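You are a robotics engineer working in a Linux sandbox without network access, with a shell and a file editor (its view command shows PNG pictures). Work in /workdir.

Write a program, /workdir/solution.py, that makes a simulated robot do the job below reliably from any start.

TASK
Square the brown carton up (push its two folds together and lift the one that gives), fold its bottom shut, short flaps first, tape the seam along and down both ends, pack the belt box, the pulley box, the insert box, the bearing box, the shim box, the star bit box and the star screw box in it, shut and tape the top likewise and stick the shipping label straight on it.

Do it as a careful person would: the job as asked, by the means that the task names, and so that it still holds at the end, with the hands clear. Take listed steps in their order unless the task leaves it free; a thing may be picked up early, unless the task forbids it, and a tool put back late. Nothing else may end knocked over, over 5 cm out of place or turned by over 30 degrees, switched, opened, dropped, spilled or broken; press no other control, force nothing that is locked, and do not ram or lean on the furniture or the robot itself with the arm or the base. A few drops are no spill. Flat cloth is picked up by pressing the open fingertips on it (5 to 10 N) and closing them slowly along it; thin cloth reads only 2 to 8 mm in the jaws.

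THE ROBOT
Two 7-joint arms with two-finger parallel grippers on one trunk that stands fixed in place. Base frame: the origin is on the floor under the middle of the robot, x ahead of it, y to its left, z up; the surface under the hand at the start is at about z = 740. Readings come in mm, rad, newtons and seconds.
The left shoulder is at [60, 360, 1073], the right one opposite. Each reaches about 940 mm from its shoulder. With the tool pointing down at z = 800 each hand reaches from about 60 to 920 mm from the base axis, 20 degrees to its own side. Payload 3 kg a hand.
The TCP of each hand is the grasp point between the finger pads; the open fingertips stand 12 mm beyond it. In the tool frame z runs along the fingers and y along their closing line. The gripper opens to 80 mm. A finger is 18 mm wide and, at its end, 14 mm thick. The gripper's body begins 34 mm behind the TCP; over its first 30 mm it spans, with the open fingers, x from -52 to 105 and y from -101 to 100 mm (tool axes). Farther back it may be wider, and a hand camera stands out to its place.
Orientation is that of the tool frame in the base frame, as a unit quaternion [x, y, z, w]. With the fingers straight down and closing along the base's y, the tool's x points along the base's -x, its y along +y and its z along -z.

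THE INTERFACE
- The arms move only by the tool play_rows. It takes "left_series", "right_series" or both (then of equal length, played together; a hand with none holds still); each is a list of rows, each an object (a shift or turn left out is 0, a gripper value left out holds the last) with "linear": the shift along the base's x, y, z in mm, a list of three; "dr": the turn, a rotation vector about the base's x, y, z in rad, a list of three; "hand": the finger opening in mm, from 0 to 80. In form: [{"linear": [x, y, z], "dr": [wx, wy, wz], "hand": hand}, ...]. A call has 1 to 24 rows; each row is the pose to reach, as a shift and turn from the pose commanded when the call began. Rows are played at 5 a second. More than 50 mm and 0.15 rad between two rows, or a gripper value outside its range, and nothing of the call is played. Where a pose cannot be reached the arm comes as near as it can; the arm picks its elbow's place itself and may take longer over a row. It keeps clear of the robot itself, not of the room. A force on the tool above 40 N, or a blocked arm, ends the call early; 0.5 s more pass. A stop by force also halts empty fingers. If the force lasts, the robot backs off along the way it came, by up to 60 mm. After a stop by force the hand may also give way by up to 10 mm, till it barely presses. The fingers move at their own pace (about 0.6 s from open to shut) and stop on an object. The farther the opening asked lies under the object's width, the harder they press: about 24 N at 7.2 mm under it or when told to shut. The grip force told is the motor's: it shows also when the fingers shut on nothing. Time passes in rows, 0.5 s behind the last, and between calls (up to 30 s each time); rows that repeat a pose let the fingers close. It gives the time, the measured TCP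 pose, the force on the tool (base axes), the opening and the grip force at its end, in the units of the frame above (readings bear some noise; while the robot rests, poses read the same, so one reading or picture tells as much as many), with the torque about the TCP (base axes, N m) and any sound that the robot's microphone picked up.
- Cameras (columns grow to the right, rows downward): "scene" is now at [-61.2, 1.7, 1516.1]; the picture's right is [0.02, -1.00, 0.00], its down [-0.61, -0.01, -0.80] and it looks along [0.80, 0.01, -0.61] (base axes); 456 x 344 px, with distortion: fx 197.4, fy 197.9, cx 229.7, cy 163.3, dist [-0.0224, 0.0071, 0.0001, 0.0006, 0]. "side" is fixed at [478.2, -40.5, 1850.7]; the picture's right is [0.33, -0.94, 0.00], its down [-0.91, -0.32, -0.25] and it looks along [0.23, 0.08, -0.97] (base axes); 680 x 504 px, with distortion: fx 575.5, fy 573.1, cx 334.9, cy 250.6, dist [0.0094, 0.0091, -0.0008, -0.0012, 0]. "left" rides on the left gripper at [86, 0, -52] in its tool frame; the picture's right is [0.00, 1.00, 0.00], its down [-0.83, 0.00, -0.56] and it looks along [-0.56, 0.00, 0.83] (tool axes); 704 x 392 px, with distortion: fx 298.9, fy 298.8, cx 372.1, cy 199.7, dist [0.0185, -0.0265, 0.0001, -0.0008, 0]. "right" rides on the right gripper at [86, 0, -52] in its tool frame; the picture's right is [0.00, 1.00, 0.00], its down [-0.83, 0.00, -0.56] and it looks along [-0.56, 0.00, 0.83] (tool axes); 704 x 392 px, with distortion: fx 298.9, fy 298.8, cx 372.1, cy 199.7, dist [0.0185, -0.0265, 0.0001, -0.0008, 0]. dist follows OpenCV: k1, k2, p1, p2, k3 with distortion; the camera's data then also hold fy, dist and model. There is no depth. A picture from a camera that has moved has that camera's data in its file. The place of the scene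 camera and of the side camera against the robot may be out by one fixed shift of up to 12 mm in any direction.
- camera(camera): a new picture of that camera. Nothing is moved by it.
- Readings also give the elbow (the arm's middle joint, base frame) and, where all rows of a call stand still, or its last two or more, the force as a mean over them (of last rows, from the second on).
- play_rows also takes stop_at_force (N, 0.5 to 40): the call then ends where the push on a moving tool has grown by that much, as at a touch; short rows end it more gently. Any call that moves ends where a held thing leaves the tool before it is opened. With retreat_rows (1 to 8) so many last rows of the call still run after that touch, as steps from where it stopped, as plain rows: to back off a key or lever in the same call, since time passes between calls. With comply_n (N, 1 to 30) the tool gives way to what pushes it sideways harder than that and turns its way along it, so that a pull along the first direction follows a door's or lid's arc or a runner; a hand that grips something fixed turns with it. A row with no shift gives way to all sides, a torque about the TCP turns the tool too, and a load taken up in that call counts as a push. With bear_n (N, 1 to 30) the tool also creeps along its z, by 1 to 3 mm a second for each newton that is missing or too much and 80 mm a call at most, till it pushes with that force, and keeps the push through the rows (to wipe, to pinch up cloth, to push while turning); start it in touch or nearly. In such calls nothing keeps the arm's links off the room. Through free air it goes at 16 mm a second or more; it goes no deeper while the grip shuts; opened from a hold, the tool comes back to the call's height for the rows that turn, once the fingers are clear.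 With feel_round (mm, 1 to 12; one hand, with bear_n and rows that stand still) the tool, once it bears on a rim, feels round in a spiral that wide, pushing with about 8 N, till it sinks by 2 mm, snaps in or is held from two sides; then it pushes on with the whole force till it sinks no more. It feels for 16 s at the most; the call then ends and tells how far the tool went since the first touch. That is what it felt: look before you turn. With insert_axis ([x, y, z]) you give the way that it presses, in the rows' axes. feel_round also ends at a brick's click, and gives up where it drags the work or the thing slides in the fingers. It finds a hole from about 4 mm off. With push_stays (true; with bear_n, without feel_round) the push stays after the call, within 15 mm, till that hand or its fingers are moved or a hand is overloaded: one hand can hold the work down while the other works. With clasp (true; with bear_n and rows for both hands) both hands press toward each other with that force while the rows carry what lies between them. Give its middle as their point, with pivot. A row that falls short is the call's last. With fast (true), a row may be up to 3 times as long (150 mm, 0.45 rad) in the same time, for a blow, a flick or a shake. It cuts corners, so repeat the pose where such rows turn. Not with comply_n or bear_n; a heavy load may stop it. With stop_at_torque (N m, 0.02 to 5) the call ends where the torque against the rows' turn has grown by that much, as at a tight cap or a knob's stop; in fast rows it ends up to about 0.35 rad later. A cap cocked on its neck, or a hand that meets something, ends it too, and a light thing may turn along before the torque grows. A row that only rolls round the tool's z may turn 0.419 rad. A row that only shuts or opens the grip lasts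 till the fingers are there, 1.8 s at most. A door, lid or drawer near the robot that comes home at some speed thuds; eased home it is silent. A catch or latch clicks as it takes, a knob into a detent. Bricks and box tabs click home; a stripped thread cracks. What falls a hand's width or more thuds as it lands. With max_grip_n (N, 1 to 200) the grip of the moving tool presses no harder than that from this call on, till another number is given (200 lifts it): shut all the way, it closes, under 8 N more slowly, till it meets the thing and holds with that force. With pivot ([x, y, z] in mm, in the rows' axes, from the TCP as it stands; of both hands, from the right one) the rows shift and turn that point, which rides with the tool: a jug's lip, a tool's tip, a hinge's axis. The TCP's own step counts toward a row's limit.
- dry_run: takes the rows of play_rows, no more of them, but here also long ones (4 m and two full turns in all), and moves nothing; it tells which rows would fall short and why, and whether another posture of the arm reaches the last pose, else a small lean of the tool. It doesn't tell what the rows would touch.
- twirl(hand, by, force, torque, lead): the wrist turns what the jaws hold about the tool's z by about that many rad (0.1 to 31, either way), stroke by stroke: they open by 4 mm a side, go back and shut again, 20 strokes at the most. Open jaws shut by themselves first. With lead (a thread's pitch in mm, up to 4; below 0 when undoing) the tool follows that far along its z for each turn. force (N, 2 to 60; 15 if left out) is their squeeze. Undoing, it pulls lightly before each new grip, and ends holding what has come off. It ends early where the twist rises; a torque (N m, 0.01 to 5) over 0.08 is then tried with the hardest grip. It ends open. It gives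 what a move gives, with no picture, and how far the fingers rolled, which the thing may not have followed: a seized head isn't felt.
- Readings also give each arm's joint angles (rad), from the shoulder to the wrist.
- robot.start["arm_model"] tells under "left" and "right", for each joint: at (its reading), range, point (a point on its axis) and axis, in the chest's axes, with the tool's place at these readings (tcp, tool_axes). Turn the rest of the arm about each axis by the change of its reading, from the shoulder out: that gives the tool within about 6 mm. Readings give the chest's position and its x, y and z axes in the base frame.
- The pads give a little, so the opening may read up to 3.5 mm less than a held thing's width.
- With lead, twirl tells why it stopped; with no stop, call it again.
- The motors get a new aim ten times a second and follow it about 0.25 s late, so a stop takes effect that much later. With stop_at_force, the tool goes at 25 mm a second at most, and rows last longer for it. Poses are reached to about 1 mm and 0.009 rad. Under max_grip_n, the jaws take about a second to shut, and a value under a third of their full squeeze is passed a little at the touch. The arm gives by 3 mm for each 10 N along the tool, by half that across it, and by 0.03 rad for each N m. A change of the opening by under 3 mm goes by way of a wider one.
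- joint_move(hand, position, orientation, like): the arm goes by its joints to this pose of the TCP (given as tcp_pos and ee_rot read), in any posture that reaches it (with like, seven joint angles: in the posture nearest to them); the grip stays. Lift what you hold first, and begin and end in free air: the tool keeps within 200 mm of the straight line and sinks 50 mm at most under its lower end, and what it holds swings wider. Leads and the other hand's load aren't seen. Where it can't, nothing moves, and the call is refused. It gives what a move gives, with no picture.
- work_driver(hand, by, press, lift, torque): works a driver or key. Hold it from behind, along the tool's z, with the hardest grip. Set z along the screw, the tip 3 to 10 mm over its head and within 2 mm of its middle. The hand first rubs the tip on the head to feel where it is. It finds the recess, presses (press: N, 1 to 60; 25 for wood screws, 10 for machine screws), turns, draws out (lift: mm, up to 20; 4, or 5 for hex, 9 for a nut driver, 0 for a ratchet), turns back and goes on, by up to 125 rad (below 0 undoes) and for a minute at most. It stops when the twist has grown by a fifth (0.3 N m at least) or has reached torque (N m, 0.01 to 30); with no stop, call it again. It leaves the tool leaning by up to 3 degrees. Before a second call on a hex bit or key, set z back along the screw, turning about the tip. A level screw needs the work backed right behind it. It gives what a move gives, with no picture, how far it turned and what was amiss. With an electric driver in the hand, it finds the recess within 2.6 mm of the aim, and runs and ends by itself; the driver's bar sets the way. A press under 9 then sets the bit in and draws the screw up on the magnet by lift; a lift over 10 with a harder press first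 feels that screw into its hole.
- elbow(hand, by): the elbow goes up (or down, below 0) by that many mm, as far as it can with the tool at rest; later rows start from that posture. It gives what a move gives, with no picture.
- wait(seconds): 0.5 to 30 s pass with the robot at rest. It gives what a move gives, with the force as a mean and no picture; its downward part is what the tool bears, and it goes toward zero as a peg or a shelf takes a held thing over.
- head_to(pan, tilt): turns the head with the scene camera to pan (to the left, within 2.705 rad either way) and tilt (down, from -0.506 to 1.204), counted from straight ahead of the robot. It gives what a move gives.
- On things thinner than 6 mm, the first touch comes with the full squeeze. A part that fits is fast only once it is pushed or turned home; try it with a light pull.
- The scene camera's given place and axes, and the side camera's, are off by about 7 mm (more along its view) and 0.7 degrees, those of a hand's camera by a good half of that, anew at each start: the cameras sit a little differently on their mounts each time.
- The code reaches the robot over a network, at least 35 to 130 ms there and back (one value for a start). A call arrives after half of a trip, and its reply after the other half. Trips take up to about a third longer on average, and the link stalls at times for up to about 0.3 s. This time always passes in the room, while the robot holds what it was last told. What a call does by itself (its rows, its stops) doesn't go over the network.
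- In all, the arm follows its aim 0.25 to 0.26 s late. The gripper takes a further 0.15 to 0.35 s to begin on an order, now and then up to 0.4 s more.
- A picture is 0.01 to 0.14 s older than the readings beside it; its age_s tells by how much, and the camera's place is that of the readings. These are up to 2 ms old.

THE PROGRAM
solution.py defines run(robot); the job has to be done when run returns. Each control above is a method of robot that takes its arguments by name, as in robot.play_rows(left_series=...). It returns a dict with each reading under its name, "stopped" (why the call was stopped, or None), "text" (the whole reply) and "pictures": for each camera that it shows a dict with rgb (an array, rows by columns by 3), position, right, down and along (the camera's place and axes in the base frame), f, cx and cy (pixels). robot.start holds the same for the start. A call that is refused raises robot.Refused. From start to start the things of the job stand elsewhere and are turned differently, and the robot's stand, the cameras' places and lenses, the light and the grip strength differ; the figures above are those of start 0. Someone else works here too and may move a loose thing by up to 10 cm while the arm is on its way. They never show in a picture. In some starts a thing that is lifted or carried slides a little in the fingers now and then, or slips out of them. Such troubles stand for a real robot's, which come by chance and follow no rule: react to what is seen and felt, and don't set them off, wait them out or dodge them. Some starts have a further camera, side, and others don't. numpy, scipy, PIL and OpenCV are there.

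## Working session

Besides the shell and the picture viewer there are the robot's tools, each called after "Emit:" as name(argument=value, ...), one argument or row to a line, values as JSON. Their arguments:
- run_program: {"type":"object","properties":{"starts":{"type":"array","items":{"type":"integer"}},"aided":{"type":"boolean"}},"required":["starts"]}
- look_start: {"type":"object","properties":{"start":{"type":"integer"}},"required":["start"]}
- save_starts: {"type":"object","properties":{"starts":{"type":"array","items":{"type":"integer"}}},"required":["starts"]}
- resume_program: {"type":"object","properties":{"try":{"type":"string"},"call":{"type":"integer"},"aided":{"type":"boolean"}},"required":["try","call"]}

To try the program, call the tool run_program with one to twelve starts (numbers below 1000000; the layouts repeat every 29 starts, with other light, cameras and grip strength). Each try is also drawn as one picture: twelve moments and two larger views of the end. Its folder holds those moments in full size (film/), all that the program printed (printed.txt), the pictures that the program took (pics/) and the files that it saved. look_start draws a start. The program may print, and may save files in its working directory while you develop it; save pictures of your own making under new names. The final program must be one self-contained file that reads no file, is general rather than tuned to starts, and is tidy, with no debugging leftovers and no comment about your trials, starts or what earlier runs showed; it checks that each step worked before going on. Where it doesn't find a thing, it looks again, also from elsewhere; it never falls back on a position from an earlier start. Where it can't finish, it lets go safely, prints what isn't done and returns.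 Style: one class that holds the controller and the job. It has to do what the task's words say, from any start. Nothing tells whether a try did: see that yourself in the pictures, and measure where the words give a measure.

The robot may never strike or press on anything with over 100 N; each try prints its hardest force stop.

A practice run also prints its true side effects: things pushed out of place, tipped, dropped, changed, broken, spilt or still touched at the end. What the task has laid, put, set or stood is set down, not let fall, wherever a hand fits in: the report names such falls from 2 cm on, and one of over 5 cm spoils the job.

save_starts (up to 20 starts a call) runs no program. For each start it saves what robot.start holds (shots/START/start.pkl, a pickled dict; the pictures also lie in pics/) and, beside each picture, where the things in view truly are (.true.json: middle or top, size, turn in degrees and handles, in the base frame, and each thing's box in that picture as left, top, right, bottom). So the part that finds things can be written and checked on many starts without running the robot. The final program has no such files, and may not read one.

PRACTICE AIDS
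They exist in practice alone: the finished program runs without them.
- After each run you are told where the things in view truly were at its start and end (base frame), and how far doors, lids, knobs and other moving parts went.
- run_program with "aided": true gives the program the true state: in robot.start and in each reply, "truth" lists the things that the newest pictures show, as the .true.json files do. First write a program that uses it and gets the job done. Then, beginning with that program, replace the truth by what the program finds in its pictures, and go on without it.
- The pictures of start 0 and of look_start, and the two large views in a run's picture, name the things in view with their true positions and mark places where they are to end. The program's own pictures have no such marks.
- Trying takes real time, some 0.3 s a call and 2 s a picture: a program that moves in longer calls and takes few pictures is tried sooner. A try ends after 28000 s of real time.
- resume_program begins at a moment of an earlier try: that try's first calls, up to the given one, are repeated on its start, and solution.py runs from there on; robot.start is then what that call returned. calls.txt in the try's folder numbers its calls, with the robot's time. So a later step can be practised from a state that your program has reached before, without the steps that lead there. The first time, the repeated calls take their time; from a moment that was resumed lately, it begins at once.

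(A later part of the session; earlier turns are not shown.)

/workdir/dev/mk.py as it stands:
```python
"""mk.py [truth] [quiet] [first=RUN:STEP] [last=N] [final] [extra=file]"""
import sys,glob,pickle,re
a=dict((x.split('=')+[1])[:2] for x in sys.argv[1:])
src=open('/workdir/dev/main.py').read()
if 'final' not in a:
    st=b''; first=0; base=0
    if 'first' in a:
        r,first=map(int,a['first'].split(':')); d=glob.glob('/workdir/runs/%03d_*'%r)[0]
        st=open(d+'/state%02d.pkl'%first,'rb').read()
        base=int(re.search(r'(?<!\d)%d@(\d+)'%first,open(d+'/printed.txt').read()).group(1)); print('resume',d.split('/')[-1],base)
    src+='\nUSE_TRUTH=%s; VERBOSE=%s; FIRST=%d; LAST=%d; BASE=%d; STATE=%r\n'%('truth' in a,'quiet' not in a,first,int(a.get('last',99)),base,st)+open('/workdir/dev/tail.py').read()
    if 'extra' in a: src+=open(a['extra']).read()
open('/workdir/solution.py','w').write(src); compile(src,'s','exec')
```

```bash
cd /workdir && wc -l dev/main.py dev/tail.py dev/mk.py && sed -n 1,420p dev/main.py
```

```text
 1056 dev/main.py
   82 dev/tail.py
   13 dev/mk.py
 1151 total
"""Erects a slotted carton, packs seven small boxes in it, tapes it shut and labels it.

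Lengths are in mm, angles in degrees, forces in N, all in the base frame. A pose is (position, axes).
The carton's own axes are t (along its seam, away from the robot), s (across it, to the left) and up.
Its four flaps are listed near, far, left, right; a flap's angle is 0 upright and 90 folded shut.
"""
import cv2
import numpy as np
from scipy.spatial.transform import Rotation

X, Y, Z = np.eye(3)
HANDS = ("left", "right")
LEFT_SHOULDER = np.array([60.0, 360.0, 1073.0])
FINGERTIP, FINGER_HALF_WIDTH, WRIST, WRIST_REACH = 12.0, 9.0, 207.0, 785.0
TABLE, TRAVEL = 740.0, 1100.0

HALF_LONG, HALF_SHORT, HALF_WALL, FLAP, BOARD = 110.0, 80.0, 50.5, 80.0, 3.6
HINGE_INVERTED, HINGE_UPRIGHT = 921.5, 844.0
FACE_INVERTED, FACE_UPRIGHT = 925.0, 845.0
SQUARING_SPOT = np.array([606.0, 85.0, -90.0])
LABEL_SIZE, LABEL_HEIGHT = (114.0, 76.0), 815.0

# name, colour, size, place across the carton, tilt of the hand, depth of the grip under the box's top
BOXES = (("belt box", "black", (80, 44, 28), -32, 30, 0),
         ("pulley box", "green", (54, 54, 30), 44, 30, 0),
         ("insert box", "blue", (62, 42, 22), -36, 25, 4),
         ("bearing box", "yellow", (44, 44, 28), 42, 25, 6),
         ("shim box", "white", (58, 38, 20), -37, 25, 3),
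         ("star bit box", "orange", (70, 28, 20), 38, 25, 3),
         ("star screw box", "red", (52, 34, 22), -37, 25, 5))

# Ranges of hue, saturation and brightness, with the grey of the table counted as white of brightness 1.
COLOURS = {"card": ((21, 43), (0.24, 0.90), (0.12, 9)),
           "tape": ((21, 40), (0.58, 1.10), (0.12, 9)),
           "red": ((-18, 14), (0.33, 1.10), (0.25, 9)),
           "handle": ((-18, 14), (0.33, 1.10), (-1, 9)),
           "orange": ((13, 30), (0.38, 1.10), (0.40, 9)),
           "yellow": ((39, 62), (0.45, 1.10), (0.40, 9)),
           "green": ((90, 175), (0.19, 1.10), (0.20, 9)),
           "blue": ((195, 250), (0.27, 1.10), (0.30, 9)),
           "black": ((-99, 399), (-1, 0.25), (-1, 0.85)),
           "white": ((-99, 399), (-1, 0.16), (1.20, 9))}
COLOUR_BLEND = (8.0, 0.2, 0.3)


def sin(angle):
    return np.sin(np.radians(angle))


def cos(angle):
    return np.cos(np.radians(angle))


def wrap(angle, middle=0.0, period=360.0):
    return (angle - middle + period / 2) % period - period / 2 + middle


def rot(axis, angle):
    return Rotation.from_rotvec(np.radians(angle) * axis).as_matrix()


def frame(z, x):
    """Tool axes with the fingers along z and the camera's side as near to x as may be."""
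    x = x - z * (x @ z)
    x = x / np.linalg.norm(x)
    return np.c_[x, np.cross(z, x), z]


def down(yaw, tilt=0.0):
    """Tool axes for a hand that points down and whose camera looks out along the yaw."""
    return rot(Z, yaw) @ frame(-Z, -X) @ rot(Y, tilt)


def shifted(pose, by):
    return pose[0] + by, pose[1]


def backed(pose, by):
    return pose[0] - by * pose[1][:, 2], pose[1]


def cuboid(origin, axes, xs, ys, zs):
    return origin + np.array([(x, y, z) for x in xs for y in ys for z in zs]) @ axes.T


def carton_shape(centre, axes, skew, upper=(0, 0, 0, 0), lower=0):
    """Walls and flaps of a carton whose corners stand at the angle skew."""
    t, s, up = axes.T
    side, out = t * cos(skew) + s * sin(skew), s * cos(skew) - t * sin(skew)
    walls = ((-HALF_LONG * t, side, out), (HALF_LONG * t, side, -out),
             (HALF_SHORT * side, t, s), (-HALF_SHORT * side, t, -s))
    plates = []
    for index, (offset, along, normal) in enumerate(walls):
        half, hinge = (HALF_SHORT, HALF_WALL - BOARD) if index < 2 else (HALF_LONG, HALF_WALL)
        plates.append(cuboid(centre + offset, np.c_[along, normal, up], (-half, half), (0, BOARD), (-hinge, hinge)))
        for end, angle in ((up, upper[index]), (-up, lower)):
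            flap = np.c_[along, normal * cos(angle) + end * sin(angle), end * cos(angle) - normal * sin(angle)]
            plates.append(cuboid(centre + offset + hinge * end, flap, (-half, half), (0, BOARD), (0, FLAP)))
    return np.array(plates)


def lying_frame(x, y, yaw, skew):
    """Centre and axes of a carton that lies on a long wall whose middle is at x, y."""
    t = rot(Z, yaw) @ X
    centre = np.array([x, y, TABLE + BOARD]) + HALF_SHORT * (t * cos(skew) + Z * sin(skew))
    return centre, np.c_[t, Z, np.cross(t, Z)]


def lying_shape(values):
    return carton_shape(*lying_frame(*values), values[3])


def gun_shape(values):
    """The red parts of the tape gun: the handle, whose middle is at x, y, and the hub of the roll."""
    origin, axes = np.array([values[0], values[1], 0.0]), rot(Z, values[2])
    handle = cuboid(origin, axes, (-64.5, 64.5), (-11, 11), (754, 782))
    turns = np.arange(0, 360, 15)
    hub = np.c_[125 + 37 * cos(turns), 27 + 37 * sin(turns), np.full(len(turns), 794.0)]
    return np.array([np.tile(handle, (3, 1)), origin + hub @ axes.T])


def block_shape(values, length, width, heights):
    origin = np.array([values[0], values[1], 0.0])
    return cuboid(origin, rot(Z, values[2]), (-length / 2, length / 2), (-width / 2, width / 2), heights)[None]


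def silhouette(outline, size):
    mask = np.zeros(size, np.uint8)
    for corners in np.round(np.clip(outline, -3000, 3000) * 16).astype(np.int32):
        cv2.fillConvexPoly(mask, cv2.convexHull(corners), 1, shift=4)
    return mask


def sample(image, points):
    points = points.astype(np.float32)
    return cv2.remap(image, points[..., 0], points[..., 1], cv2.INTER_LINEAR)


def colour_map(view, colour):
    """How surely each pixel has this colour, from 0 to 1; small print is filled in."""
    low, high = np.array(COLOURS[colour], np.float32).T
    margin = np.minimum(view["hsv"] - low, high - view["hsv"]) / np.array(COLOUR_BLEND, np.float32)
    likeness = np.clip(0.5 + margin.min(axis=2), 0, 1)
    return cv2.GaussianBlur(cv2.morphologyEx(likeness, cv2.MORPH_CLOSE, np.ones((5, 5))), (0, 0), 0.8)


def edge_marks(view, likeness, outline, reach):
    """Points along a model's silhouette, and for each how far out the edge lies in the picture."""
    ends, shares = [], []
    for body, corners in enumerate(outline):
        hull = cv2.convexHull(corners.astype(np.float32), returnPoints=False).ravel()
        for a, b in zip(hull, np.roll(hull, -1)):
            count = int(min(np.linalg.norm(corners[a] - corners[b]) / 3, 300) + 0.5)
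            ends += [(body * len(corners) + a, body * len(corners) + b)] * count
            shares += list((np.arange(count) + 0.5) / max(count, 1))
    if not ends:
        return None
    ends, shares = np.array(ends), np.array(shares)[:, None]
    first, last = outline.reshape(-1, 2)[ends.T]
    points = first + shares * (last - first)
    normals = (last - first)[:, ::-1] * (1, -1) / np.linalg.norm(last - first, axis=1, keepdims=True)
    covered = silhouette(outline, likeness.shape).astype(np.float32)
    keep = (sample(covered, (points + 2 * normals)[None])[0] < 0.3) & (sample(view["free"], points[None])[0] > 0.99)
    if not keep.any():
        return None
    ends, shares, points, normals = ends[keep], shares[keep], points[keep], normals[keep]
    offsets = np.arange(-reach - 1.5, reach + 1.6, 0.5)
    profile = sample(likeness, points[:, None] + offsets[:, None] * normals[:, None])
    fall = profile[:, :-4] - profile[:, 4:]
    best = 1 + np.argmax(fall[:, 1:-1] - 0.3 * np.abs(offsets[3:-3]) / reach, axis=1)
    before, peak, after = (fall[np.arange(len(best)), best + k] for k in (-1, 0, 1))
    found = offsets[2 + best] + np.clip(0.25 * (after - before) / np.maximum(2 * peak - before - after, 1e-6), -0.5, 0.5)
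    return ends, shares, normals, points + found[:, None] * normals, peak > 0.25


class Packer:
    """Drives the two arms through the job and checks each step with the hand cameras and the force readings."""

    def __init__(self, robot):
        self.robot = robot
        self.reading = robot.start
        self.aim = {hand: self.pose(hand) for hand in HANDS}
        self.mounts = np.zeros((2, 6))
        self.white = {}
        self.holding = None
        self.lying = None
        self.centre, self.yaw, self.t, self.s = np.zeros(3), 0.0, X, Y
        self.hinge, self.face = HINGE_INVERTED, FACE_INVERTED
        self.flaps = np.zeros(4)
        self.stacks = {1: TABLE + 4, -1: TABLE + 4}
        self.gun_rest, self.gun_seat = None, np.eye(3)
        self.gun_load, self.gun_length = np.zeros(3), 179.0
        self.roller, self.roller_shift = None, np.zeros(2)
        self.taping = False

    # ----- motion -----

    def pose(self, hand):
        return np.array(self.reading[hand + "_tcp_pos"]), Rotation.from_quat(self.reading[hand + "_ee_rot"]).as_matrix()

    def gap(self, hand):
        return self.reading[hand + "_finger_gap"]

    def force(self, hand):
        return np.array(self.reading.get(hand + "_mean force", self.reading[hand + "_contact_force"]))

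    def heard(self, sound):
        return any(line.startswith("heard") and sound in line for line in self.reading["text"].splitlines())

    def wait(self, seconds=0.5):
        self.reading = self.robot.wait(seconds=seconds)

    def move(self, step=40.0, turn=8.0, touch=None, **paths):
        """Leads the named hands through lists of (position, axes[, opening]); tells whether a touch ended it."""
        rows = {hand: [] for hand in paths}
        for goals in zip(*paths.values()):
            legs = []
            for hand, goal in zip(paths, goals):
                start = rows[hand][-1] if rows[hand] else self.aim[hand]
                legs.append((hand, start, goal[0] - start[0], Rotation.from_matrix(goal[1] @ start[1].T).as_rotvec(), goal[2:]))
            count = int(np.ceil(max(max(np.linalg.norm(leg[2]) / step, np.degrees(np.linalg.norm(leg[3])) / turn, 1) for leg in legs)))
            for hand, start, shift, swing, opening in legs:
                for share in np.arange(1, count + 1) / count:
                    rows[hand].append((start[0] + share * shift, Rotation.from_rotvec(share * swing).as_matrix() @ start[1], *opening))
        for first in range(0, max(map(len, rows.values())), 24):
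            if self.play({hand: rows[hand][first:first + 24] for hand in rows}, touch):
                return True
        return False

    def play(self, rows, touch):
        arguments = {"stop_at_force": touch} if touch else {}
        for hand, series in rows.items():
            position, axes = self.aim[hand]
            arguments[hand + "_series"] = [
                {"linear": (row[0] - position).tolist(), "dr": Rotation.from_matrix(row[1] @ axes.T).as_rotvec().tolist(),
                 **({"hand": float(row[2])} if len(row) > 2 else {})} for row in series]
        self.reading = self.robot.play_rows(**arguments)
        stopped = self.reading["stopped"]
        short = [hand for hand in rows if np.linalg.norm(self.pose(hand)[0] - rows[hand][-1][0]) > 25]
        for hand in rows:
            self.aim[hand] = self.pose(hand) if stopped or hand in short else rows[hand][-1][:2]
        if stopped and not touch:
            raise RuntimeError(stopped)
        if short and not stopped:
            raise RuntimeError("the %s hand did not reach its pose" % short[0])
        return bool(stopped)

    def go(self, hand, *goals, **options):
        return self.move(**{hand: goals}, **options)

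    def both(self, *pairs, **options):
        return self.move(left=[pair[0] for pair in pairs], right=[pair[1] for pair in pairs], **options)

    def fingers(self, opening, *hands):
        self.move(**{hand: [(*self.aim[hand], opening)] * 3 for hand in hands})

    def swing(self, hand, pose, like):
        self.reading = self.robot.joint_move(hand=hand, position=pose[0].tolist(), like=list(like),
                                             orientation=Rotation.from_matrix(pose[1]).as_quat().tolist())
        self.aim[hand] = self.pose(hand)
        self.require(not self.reading["stopped"], self.reading["stopped"])

    def press(self, hand, force):
        """Lowers a hand that touches, or nearly, till it bears down with this force."""
        for _ in range(7):
            self.go(hand, *[self.aim[hand]] * 3)
            missing = force - self.force(hand)[2]
            if abs(missing) < 2:
                return
            self.go(hand, shifted(self.aim[hand], -Z * np.clip(0.45 * missing, -4, 5)))
        self.require(missing < force / 2, "the %s hand found nothing to press on" % hand)

    def rise(self, *hands, height=TRAVEL):
        self.move(**{hand: [shifted(self.aim[hand], Z * max(height - self.aim[hand][0][2], 0))] for hand in hands})

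    @staticmethod
    def require(condition, complaint):
        if not condition:
            raise RuntimeError(complaint)

    # ----- vision -----

    def look(self, hand):
        """A hand camera's picture, undistorted and white-balanced on the table, with the fingers masked."""
        self.wait()
        picture = self.robot.camera(camera=hand)["pictures"][hand]
        return self.develop(picture, hand, self.pose(hand), self.gap(hand))

    def develop(self, picture, hand, pose, gap):
        lens = np.array([[picture["f"], 0, picture["cx"]], [0, picture.get("fy", picture["f"]), picture["cy"]], [0, 0, 1]])
        bend = np.array(picture.get("dist", np.zeros(5)), float)
        rgb = cv2.undistort(picture["rgb"].astype(np.float32), lens, bend)
        view = {"hand": HANDS.index(hand), "origin": np.array(picture["position"]), "lens": lens,
                "axes": np.c_[picture["right"], picture["down"], picture["along"]]}
        fingers = [np.r_[cuboid(*pose, (-11, 11), side * (gap / 2 + np.array([-2, 17])), (-10, 13)),
                         cuboid(*pose, (-13, 13), side * (gap / 2 + np.array([-2, 32])), (-40, -22))] for side in (1, -1)]
        hidden = silhouette(self.project(view, np.array(fingers)), rgb.shape[:2]) | (rgb.max(axis=2) < 1)
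        view["free"] = cv2.erode(1 - hidden.astype(np.float32), np.ones((9, 9)), borderValue=0)
        spots = self.project(view, np.mgrid[570:930:10, -500:560:10, TABLE:TABLE + 1].reshape(3, 1, -1).transpose(1, 2, 0))
        seen = sample(rgb, spots)[0][sample(view["free"], spots)[0] > 0.99] + 1
        chroma = np.log(seen / seen[:, 1:2])
        white = self.white.get(hand, np.full(3, 128.0))
        grey = np.abs(chroma - np.log(white / white[1])).max(axis=1) < (0.06 if hand in self.white else 0.2)
        if grey.sum() > 20:
            self.white[hand] = np.median(seen[grey], axis=0)
        view["rgb"] = cv2.GaussianBlur(rgb, (0, 0), 0.6) / self.white.get(hand, white).astype(np.float32)
        view["hsv"] = cv2.cvtColor(view["rgb"], cv2.COLOR_RGB2HSV)
        view["hsv"][..., 0] = wrap(view["hsv"][..., 0], 120)
        return view

    def camera_pose(self, view, mounts=None):
        mount = (self.mounts if mounts is None else mounts)[view["hand"]]
        return view["origin"] + view["axes"] @ mount[:3], view["axes"] @ Rotation.from_rotvec(np.radians(mount[3:])).as_matrix()

    def project(self, view, points, mounts=None):
        origin, axes = self.camera_pose(view, mounts)
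        local = (points - origin) @ axes
        return local[..., :2] / np.maximum(local[..., 2:], 10) * np.diag(view["lens"])[:2] + view["lens"][:2, 2]

    def on_level(self, view, pixels, height):
        origin, axes = self.camera_pose(view)
        rays = np.c_[pixels, np.ones(len(pixels))] @ np.linalg.inv(view["lens"]).T @ axes.T
        return origin + rays * (height - origin[2]) / np.minimum(rays[:, 2:], -0.05)

    def search(self, views, maps, shape, values, steps):
        """Shifts a model's values, in ever smaller steps, till its silhouettes cover most of its colour."""
        gains = [((likeness - 0.5) * view["free"])[::2, ::2] for view, likeness in zip(views, maps)]

        def score(trial):
            bodies = shape(trial)
            return sum(cv2.sumElems(gain * silhouette(self.project(view, bodies) / 2, gain.shape))[0]
                       for view, gain in zip(views, gains))

        values, best = np.array(values, float), score(values)
        for scale in (1, 0.5, 0.25, 0.125):
            changes = [sign * scale * change for change in np.diag(steps) if change.any() for sign in (1, -1)]
            for _ in range(8):
                start = best
                for change in changes:
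                    result = score(values + change)
                    if result > best + 1:
                        values, best = values + change, result
                if best == start:
                    break
        return values

    def fit(self, views, maps, shape, values, spread, calibrate=False):
        """Fits a model's silhouettes to the edges of its colour; gives its values and the share of edge that matches.

        With calibrate, the seats of the cameras on the hands are fitted along with it."""
        count = len(values)
        guess = np.r_[values, self.mounts.ravel()]
        spread = np.r_[spread, np.tile([3, 3, 3, 0.4, 0.4, 0.4], 2) * calibrate]
        basis = np.diag(spread)[spread > 0]
        state = np.zeros(len(basis))

        def outlines(trial):
            full = guess + trial @ basis
            bodies = shape(full[:count])
            return [self.project(view, bodies, full[count:].reshape(2, 6)) for view in views]

        def misses(trial):
            parts = []
            for outline, mark in zip(outlines(trial), marks):
                if mark:
                    ends, shares, normals, targets, _ = mark
                    first, last = outline.reshape(-1, 2)[ends.T]
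                    parts.append(np.sum((first + shares * (last - first) - targets) * normals, axis=1))
            return np.concatenate(parts)

        for reach in (10, 6, 4, 3, 3):
            marks = [edge_marks(*each, reach) for each in zip(views, maps, outlines(state))]
            if not any(marks):
                return np.array(values, float), 0.0
            clear = np.concatenate([mark[4] for mark in marks if mark])
            miss = misses(state)
            slopes = np.array([(misses(state + nudge) - miss) / 0.01 for nudge in 0.01 * np.eye(len(state))]).T
            change = np.zeros(len(state))
            for _ in range(5):
                weighted = slopes.T * clear / (1 + ((miss + slopes @ change) / (0.25 * reach)) ** 2) / 4
                change = -np.linalg.solve(weighted @ slopes + np.eye(len(state)), weighted @ miss + state)
            state += change
        full = guess + state @ basis
        self.mounts = full[count:].reshape(2, 6)
        return full[:count], np.sum(clear & (np.abs(misses(state)) < 2)) / max(len(clear), 25)

    def spot(self, view, colour, shape, height, size, turns):
        """x, y and yaw of the best match to a model among the patches of its colour that measure about size, or None."""
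        likeness = colour_map(view, colour)
        mask = cv2.morphologyEx((likeness * view["free"] > 0.5).astype(np.uint8), cv2.MORPH_OPEN, np.ones((3, 3)))
        best, needed = None, 0.6
        for contour in cv2.findContours(mask, cv2.RETR_EXTERNAL, cv2.CHAIN_APPROX_SIMPLE)[0]:
            (x, y), sides, yaw = cv2.minAreaRect(self.on_level(view, contour[:, 0], height)[:, :2].astype(np.float32))
            spare = np.sort(sides) - np.sort(size)
            if 530 < x < 1000 and abs(y) < 650 and np.all(spare > -0.4 * np.sort(size)) and np.all(spare < 50):
                for turn in turns:
                    values = self.search([view], [likeness], shape, (x, y, yaw + turn + 90 * (sides[0] < sides[1])), (8, 8, 16))
                    values, match = self.fit([view], [likeness], shape, values, (10, 10, 10))
                    if match > needed:
                        best, needed = values, match
        self.score = needed
        return best

    def seek(self, hand, stands, what, find):
        """Looks from one stand after the other till find makes the thing out."""
        for stand in stands:
            self.go(hand, stand)
            found = find(self.look(hand))
            if found is not None:
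                return found
        raise RuntimeError("the %s was not found" % what)

    def match_lying(self, views, calibrate=False):
        maps = [colour_map(view, "card") for view in views]
        if self.lying is None:
            grid = np.mgrid[400:1000:5, -500:600:5, TABLE + 10:TABLE + 11][..., 0].transpose(1, 2, 0)
            votes = sum(sample((likeness - 0.5) * view["free"], self.project(view, grid)) for view, likeness in zip(views, maps))
            mask = cv2.morphologyEx((votes > 0).astype(np.uint8), cv2.MORPH_OPEN, np.ones((13, 13)))
            contours = cv2.findContours(mask, cv2.RETR_EXTERNAL, cv2.CHAIN_APPROX_NONE)[0]
            self.require(contours, "the flat carton was not found")
```

```bash
cd /workdir && sed -n 420,760p dev/main.py
```

```text
            self.require(contours, "the flat carton was not found")
            outline = max(contours, key=cv2.contourArea)[:, 0]
            (x, y), sides, yaw = cv2.minAreaRect(grid[outline[:, 1], outline[:, 0], :2].astype(np.float32))
            yaw = wrap(yaw if sides[0] > sides[1] else yaw + 90, -90, 180)
            self.lying = np.array([x - HALF_SHORT * cos(yaw), y - HALF_SHORT * sin(yaw), yaw, 2])
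        values = self.search(views, maps, lying_shape, self.lying, (24, 24, 8, 0 if calibrate else 8))
        self.lying, match = self.fit(views, maps, lying_shape, values, (10, 10, 5, 0.3 if calibrate else 5), calibrate)
        return match

    def standing_shape(self, values):
        centre = np.array([values[0], values[1], self.hinge - HALF_WALL + values[8]])
        return carton_shape(centre, rot(Z, values[2]), values[3], values[4:8], 0 if self.hinge == HINGE_INVERTED else 90)

    def match_standing(self, views):
        maps = [colour_map(view, "card") for view in views]
        values = np.r_[self.centre[:2], self.yaw, 90, self.flaps, 0]
        values = self.search(views, maps, self.standing_shape, values, (24, 24, 8, 0, 0, 0, 0, 0, 0))
        values = self.search(views, maps, self.standing_shape, values, (8, 8, 4, 4, 32, 32, 32, 32, 0))
        values, match = self.fit(views, maps, self.standing_shape, values, (10, 10, 5, 3, 10, 10, 10, 10, 2))
        if match > 0.45:
            self.set_carton(*values[:3])
            self.flaps = values[4:8]
        return match

    def find_gun(self, view):
        return self.spot(view, "red", gun_shape, 780, (130, 24), (0, 180))

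    def find_label(self, view):
        return self.spot(view, "white", lambda values: block_shape(values, *LABEL_SIZE, (LABEL_HEIGHT,)),
                         LABEL_HEIGHT, LABEL_SIZE, (0,))

    def find_box(self, view, colour, size):
        top = TABLE + size[2]
        if colour == "black":
            _, x, y, yaw = self.sharpest_outline(view, size, np.array([750, 300, top]), 300, 2, range(0, 180, 5))
            score, *place = self.sharpest_outline(view, size, np.array([x, y, top]), size[0] // 2 + 8, 0.5, yaw + np.arange(-5, 6))
            return np.array(place) if score > 0.62 else None
        heights = (top,) if colour == "white" else (TABLE, top)
        return self.spot(view, colour, lambda values: block_shape(values, *size[:2], heights), np.mean(heights), size[:2], (0, 45, 90))

    def sharpest_outline(self, view, size, middle, span, pitch, yaws):
        """Score, x, y and yaw of the best dark, printed rectangle near middle: only its edges tell it from a shadow."""
        layers = np.dstack([np.log(view["hsv"][..., 2] + 0.1), colour_map(view, "black"), view["free"]])
        grid = np.mgrid[-span:span + pitch:pitch, -span:span + pitch:pitch, 0:1][..., 0].transpose(1, 2, 0)
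        length, width, stroke = (int(side / pitch) for side in (*size[:2], 7))
        best = (0, 0, 0, 0)
        for yaw in yaws:
            points = middle + grid @ rot(Z, yaw).T
            printed, dark, free = cv2.split(sample(layers, self.project(view, points)))
            plain = cv2.morphologyEx(printed, cv2.MORPH_OPEN, np.ones((stroke | 1, stroke | 1)))
            outline = 0
            for axis, across, window in ((0, length, (width, 1)), (1, width, (1, length))):
                step = np.abs(np.roll(plain, 1, axis) - np.roll(plain, -1, axis)) * (free > 0.99) / pitch
                edge = np.sqrt(np.abs(cv2.blur(step / (step + 0.05), window)))
                outline = outline + np.roll(edge, across // 2, axis) + np.roll(edge, -(across // 2), axis)
            darkness, lettering = (cv2.blur(layer * free, (width, length)) for layer in (dark, printed > plain + 0.25))
            score = (outline / 4) ** 2 * np.minimum(darkness / 0.65, 1) * np.minimum(lettering / 0.12, 1) * (points[..., 0] > 540)
            peak = np.unravel_index(np.argmax(score), score.shape)
            best = max(best, (score[peak], *points[peak][:2], yaw))
        self.score = best[0]
        return best

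    # ----- squaring the carton up -----

    def calibrate(self):
        """Finds the flat carton and, from how it looks from several sides, how the cameras sit on the hands."""
        self.rise(*HANDS, height=1040)
        views = []
        for left, right in (((540, 130, 0), (620, -330, 45)), ((700, 230, -90), (700, -170, 90)),
                            ((740, 170, -170), (640, -250, 90)), ((620, 350, -90), (540, -40, 0)),
                            ((620, 350, -90), (740, -90, 170))):
            self.both([(np.array([x, y, 1020.0]), down(yaw), 80) for x, y, yaw in (left, right)])
            views += [self.look(hand) for hand, stand in zip(HANDS, (left, right)) if abs(stand[1]) < 240]
        self.both([(np.array([640.0, 250 * side, 1020]), down(-90 * side)) for side in (1, -1)])
        self.lying, self.mounts = None, np.zeros((2, 6))
        self.require(self.match_lying(views, calibrate=True) > 0.6, "the flat carton was not made out")

    def watch_lying(self):
        for back in (0, 60):
            centre = lying_frame(*self.lying)[0]
            self.both([(np.array([centre[0] - back, centre[1] + (170 + back) * side, 1000 + back]), down(-90 * side), 80)
                       for side in (1, -1)])
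            if self.match_lying([self.look(hand) for hand in HANDS]) > 0.5:
                return
        self.lying = None
        raise RuntimeError("the lying carton was not made out")

    def drag(self):
        """Slides the flat carton under two fingertips to where its flaps overhang the table's edge."""
        def tips(x, y, yaw, left_height, right_height):
            t = rot(Z, yaw) @ X
            return ((np.array([x, y, left_height]) - 70 * t, down(yaw), 0),
                    (np.array([x, y, right_height]) + 230 * t, down(yaw + 180), 0))

        for _ in range(4):
            self.watch_lying()
            start = self.lying[:3]
            if np.all(np.abs(start - SQUARING_SPOT) < (8, 12, 3)):
                return
            self.both(tips(*start, 850, 850), tips(*start, 775, 775))
            for hand in HANDS:
                self.require(self.go(hand, shifted(self.aim[hand], -25 * Z), step=3, touch=5), "no carton under the finger")
            heights = [self.aim[hand][0][2] - 2.5 for hand in HANDS]
            self.both(*[tips(*start + share * (SQUARING_SPOT - start), *heights) for share in np.linspace(0, 1, 6)], step=15)
            self.rise(*HANDS, height=850)
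            self.lying[:3] = SQUARING_SPOT
        raise RuntimeError("the flat carton does not slide to the table's edge")

    def lift_fold(self):
        """Pushes the two folds together and lifts the right one till the carton stays ajar."""
        x, y, yaw, skew = self.lying
        base, t = np.array([x, y, TABLE]), rot(Z, yaw) @ X
        grips = down(yaw, -6), down(yaw + 180, -10)

        def folds(squeeze, angle):
            corners = (base - (HALF_LONG - squeeze) * t + 3 * Z,
                       base + (HALF_LONG + 160 * cos(angle) - squeeze) * t + (4.4 + 160 * sin(angle)) * Z)
            return [(corner - axes @ (-FINGER_HALF_WIDTH, 0, FINGERTIP), axes, 40) for corner, axes in zip(corners, grips)]

        wide = folds(-9, skew)
        self.both(*[[(*shifted(pose, height * Z), 40) for pose in wide] for height in (100, 30)])
        self.require(not self.both(wide, step=8, touch=6), "something lies under the fingers beside the carton")
        squeeze = 8.0
        for _ in range(4):
            self.both(*[folds(squeeze, skew)] * 3, step=2)
            push = (self.force("right") - self.force("left")) @ t / 2
            squeeze += np.clip((27 - push) / 2.2, -6, 6)
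        self.require(push > 18, "the folds were not between the fingers")
        self.both(*[folds(squeeze * share, angle) for angle, share in
                    ((5, 1), (10, 1), (15, 1), (20, 0.9), (30, 0.7), (40, 0.55), (50, 0.45), (55, 0.4)) if angle > skew], step=3)
        self.wait(2)
        self.both(*[folds(squeeze * share, angle) for angle, share in ((45, 0.3), (35, 0.1), (30, -0.5), (28, -1.3))], step=3)
        self.rise(*HANDS, height=900)
        self.lying[3] = 16

    def open_carton(self):
        if self.lying is None:
            self.calibrate()
        self.drag()
        if self.lying[3] < 11:
            self.lift_fold()
            self.watch_lying()
        self.require(self.lying[3] >= 11, "the fold did not rise")

    @staticmethod
    def pinch(centre, axes, skew, bend=0.0):
        """Poses in which the hands hold the two short bottom flaps, bent out by bend."""
        t, s, up = axes.T
        side, out = t * cos(skew) + s * sin(skew), s * cos(skew) - t * sin(skew)
        poses = []
        for sign in (1, -1):
            inward = -up * cos(bend) - sign * out * sin(bend)
            position = centre + sign * (45 * side - HALF_LONG * t + BOARD / 2 * out) + (HALF_WALL - 3.5) * up - 62 * inward
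            poses.append((position, frame(inward * cos(15) + sign * side * sin(15), side)))
        return poses

    def stand_carton(self):
        """Takes the carton by its short flaps, bends its corners past square so that it stays so, and stands it bottom up."""
        centre, axes = lying_frame(*self.lying)
        grip = self.pinch(centre, axes, self.lying[3])
        self.both([(np.array([450.0, 300 * side, 980]), self.aim[hand][1], 18) for hand, side in zip(HANDS, (1, -1))])
        self.swing("left", shifted(backed(grip[0], 50), (-10, 60, 80)), (1.16, 0.79, -0.19, 2.53, -2.37, 1.67, -1.08))
        self.swing("right", shifted(backed(grip[1], 50), (-10, -60, 80)), (0.96, 0.75, -0.05, 2.5, -2.48, 1.56, 1.38))
        self.both([backed(pose, 50) for pose in grip])
        self.require(not self.both(grip, touch=5), "the fingers did not pass over the flaps")
        self.fingers(0, *HANDS)
        self.require(all(1.5 < self.gap(hand) < 6 for hand in HANDS), "the flaps are not in the fingers")
        self.holding = "carton"

        def carry(*stages):
            self.both(*[self.pinch(np.array(place, float), rot(Z, yaw) @ rot(Y, pitch) @ np.c_[-Y, Z, -X], skew, bend)
                        for place, pitch, yaw, skew, bend in stages], step=25, turn=4)
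            self.require(all(self.gap(hand) > 1.5 for hand in HANDS), "the carton slipped out of the fingers")

        carry(*[((606, 20, height), 0, 0, skew, bend) for skew, height, bend in
                ((25, 790, 0), (40, 820, 5), (60, 845, 10), (90, 850, 10), (110, 850, 5), (137, 850, 0)) if skew > self.lying[3]])
        self.wait(20)
        carry(((606, 20, 850), 0, 0, 110, 5), *[((606 + 0.6 * pitch, 20, 860 + 0.5 * pitch), pitch, 0, 90, 2) for pitch in range(0, 91, 15)])
        carry(((645, 10, 900), 90, 30, 90, 2), ((653, -21, 890), 90, 66, 90, 2), ((653, -21, 880), 90, 66, 90, 2))
        self.both([shifted(self.aim[hand], -20 * Z) for hand in HANDS], touch=3)
        self.fingers(30, *HANDS)
        self.holding = None
        self.both([shifted(self.aim[hand], (-10, 0, 60)) for hand in HANDS], step=15)
        self.both(*[((np.array([600.0, 220, 1080]), down(-114)), (np.array([680.0, -200, 1080]), down(yaw))) for yaw in (170, 66)])
        self.set_carton(653, -21, -24)
        self.watch()

    # ----- flaps -----

    def set_carton(self, x, y, yaw):
        self.centre, self.yaw = np.array([x, y, 0.0]), yaw
        self.t, self.s, _ = rot(Z, yaw).T

    def at(self, along, across, height):
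        return self.centre + along * self.t + across * self.s + height * Z

    def watch(self):
        """Measures the standing carton and its flaps from both sides."""
        for along, across in ((0, 155), (-60, 220)):
            self.both([(self.at(along, across * side, self.hinge + 225), down(self.yaw - 90 * side), 80) for side in (1, -1)])
            views = [self.look(hand) for hand in HANDS]
            if self.match_standing(views) > 0.45:
                return views
        raise RuntimeError("the standing carton was not made out")

    def on_flap(self, flap, angle, radius, dip, inside=False):
        """The pose of shut fingers that hold a flap at this angle from its outer face, or from its inner one."""
        inward = (self.t, -self.t, -self.s, self.s)[flap]
        half, height = (HALF_LONG, self.hinge - 3.5) if flap < 2 else (HALF_SHORT, self.hinge)
        hinge = self.at(0, 0, height) - half * inward
        push, angle = (-inward, -angle) if inside else (inward, angle)
        along, back = push * sin(angle) + Z * cos(angle), Z * sin(angle) - push * cos(angle)
        finger, flank = push * cos(dip) - Z * sin(dip), push * sin(dip) + Z * cos(dip)
        board = 0 if inside else BOARD
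        if not inside and dip > 90 + angle:
            tip = hinge + FLAP * along + board * back - FINGER_HALF_WIDTH * flank + (FLAP - radius) * finger
        else:
            tip = hinge + radius * along + board * back + FINGER_HALF_WIDTH * flank * np.clip((angle - dip) / 20, -1, 1)
        return tip - FINGERTIP * finger, frame(finger, -inward), 0

    def over_ends(self):
        """Where the hands pass between the carton's sides and its ends."""
        return ((self.at(-110, 120, self.hinge + 160), down(self.yaw - 45), 0),
                (self.at(90, -120, self.hinge + 160), down(self.yaw + 135), 0))

    def spread_long_flaps(self, limit, seconds):
        def flaps(*angles):
            return [self.on_flap(flap, angle, 62, 90, inside=True) for flap, angle in zip((2, 3), angles)]

        start = np.maximum(self.flaps[2:], 0) + 8
        left, right = flaps(*start)
        self.both(((*shifted(left, 80 * Z + 40 * self.s), 0), (*shifted(right, 80 * Z - 40 * self.s), 0)),
                  (shifted(left, 40 * Z), shifted(right, 40 * Z)))
        self.require(not self.both((left, right), touch=4), "the fingers did not get inside the long flaps")
        self.both(*[flaps(*angles) for angles in np.linspace(start, (-limit, -limit), 8)], step=8)
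        self.wait(seconds)
        self.both(*[flaps(back - limit, back - limit) for back in (20, 40, 50)], step=15)
        self.rise(*HANDS, height=self.hinge + 150)
        self.flaps[2:] = -0.5 * limit

    def spread_short_flaps(self):
        def flaps(near, far):
            return (self.on_flap(0, near, 62, np.interp(near, (-40, 8), (90, 96)), inside=True),
                    self.on_flap(1, far, 62, np.interp(far, (-40, 12), (76, 92)), inside=True))

        start = flaps(*np.maximum(self.flaps[:2], 0) + 12)
        self.both(self.over_ends(), [shifted(pose, 50 * Z) for pose in start])
        self.require(not self.both(start, touch=4), "the fingers did not get inside the short flaps")
        self.both(*[flaps(-near, -far) for near, far in
                    ((0, 0), (15, 14), (30, 24), (45, 30), (60, 34), (75, 37), (90, 39), (100, 40))], step=8)
        self.wait(10)
        self.both(flaps(-80, -25), flaps(-60, -10), flaps(-45, 0), step=15)
        self.both([shifted(self.aim[hand], 80 * Z) for hand in HANDS], self.over_ends())
        self.flaps[:2] = -59, -19

    def fold_short_flaps(self):
        def flaps(near, far):
            return (self.on_flap(0, near, 58, np.interp(near, (-75, -20, 20, 100), (62, 72, 82, 70))),
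                    self.on_flap(1, far, 58, np.interp(far, (-30, 0, 100), (104, 96, 70))))

        start = np.minimum(self.flaps[:2], 0) - (16, 11)
        near, far = flaps(*start)
        self.both(self.over_ends(), (backed(near, 90), shifted(far, 60 * Z)), (near, far))
        self.both(*[flaps(*angles) for angles in np.linspace(start, (100, 100), 12)], step=8)
        self.wait(10)
        self.both(*[flaps(angle, angle) for angle in (80, 60, 40, 30)], step=15)
        self.both([shifted(self.aim[hand], 70 * Z) for hand in HANDS], self.over_ends())
        self.flaps[:2] = 55

    def fold_long_flaps(self):
        """The right hand keeps the short flaps down till the left flap lies on them; then both are creased."""
        def flap(index, angle):
            return self.on_flap(index, angle, np.interp(angle, (0, 60, 95), (58, 46, 41)),
                                np.interp(angle, (-40, 0, 20, 40, 75), (66, 72, 70, 64, 58)))

        def fold(hand, index, end):
            start = min(self.flaps[index], 0) - 20
            self.go(hand, (*backed(flap(index, start), 105), 0), flap(index, start))
            self.go(hand, *[flap(index, angle) for angle in np.linspace(start, end, 9)], step=8)

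        def keeper(height):
            return self.at(0, -50, self.hinge + height), down(self.yaw + 90), 80

        self.both(((self.at(0, 260, self.hinge + 150), down(self.yaw - 90), 0), keeper(130)))
        self.go("right", keeper(70))
        self.go("right", keeper(6), step=8)
        fold("left", 2, 88)
        self.go("left", flap(2, 75))
        self.go("right", keeper(120))
        fold("right", 3, 75)
        self.both((flap(2, 95), flap(3, 95)), step=8)
        self.wait(10)
        self.both(*[(flap(2, angle), flap(3, angle)) for angle in (70, 45, 25)], step=20)
        self.both([shifted(self.aim[hand], (-20, 60 * side, 100)) for hand, side in zip(HANDS, (1, -1))])
        self.flaps[:] = 80, 80, 50, 50

    def shut_short_flaps(self):
        self.watch()
        if max(self.flaps[2:]) > -8:
            self.spread_long_flaps(45, 0.5)
            self.watch()
        self.fold_short_flaps()
        self.watch()
        self.require(min(self.flaps[:2]) > 20, "a short flap did not stay folded")

    def shut_long_flaps(self):
        self.fold_long_flaps()
        self.watch()
        self.require(min(self.flaps) > 20, "a flap did not stay folded")

    def open_top(self):
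        """Bends the top flaps outward, so that the hand can reach in."""
        self.watch()
        if self.flaps[0] > -35:
            self.spread_short_flaps()
            self.watch()
        if max(self.flaps[2:]) > -35:
            self.spread_long_flaps(90, 8)
            self.watch()
        self.require(max(self.flaps[[0, 2, 3]]) < -30, "the top flaps did not stay open")

    # ----- tape -----

    def take_gun(self):
        stands = [(np.array(place, float), down(yaw, 20), 70) for place, yaw in
                  (((640, -270, 1000), 0), ((600, -380, 1050), 20), ((620, -200, 1080), -20))]
        self.go("right", (np.array([620.0, -280, TRAVEL]), down(40)))
        x, y, yaw = self.seek("right", stands, "tape gun", self.find_gun)
        axes = down(wrap(yaw), 10)
        grip = np.array([x + 51 * cos(yaw), y + 51 * sin(yaw), 768.0]), axes
        self.go("right", shifted(grip, 150 * Z), shifted(grip, 40 * Z))
        self.require(not self.go("right", grip, touch=5), "the fingers did not pass round the gun's handle")
        self.fingers(0, "right")
        self.require(19 < self.gap("right") < 25, "the gun's handle is not in the fingers")
        self.holding, self.gun_rest, self.gun_seat = "gun", grip, rot(Y, -10)
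        self.go("right", *self.gun_way(), step=25)
        self.measure_gun()

    def gun_way(self):
        """From the table to where the gun hangs head down. Its weight would twist it in the pads while it lies flat,
        so its head stays on the table till it is tipped up and on edge."""
```

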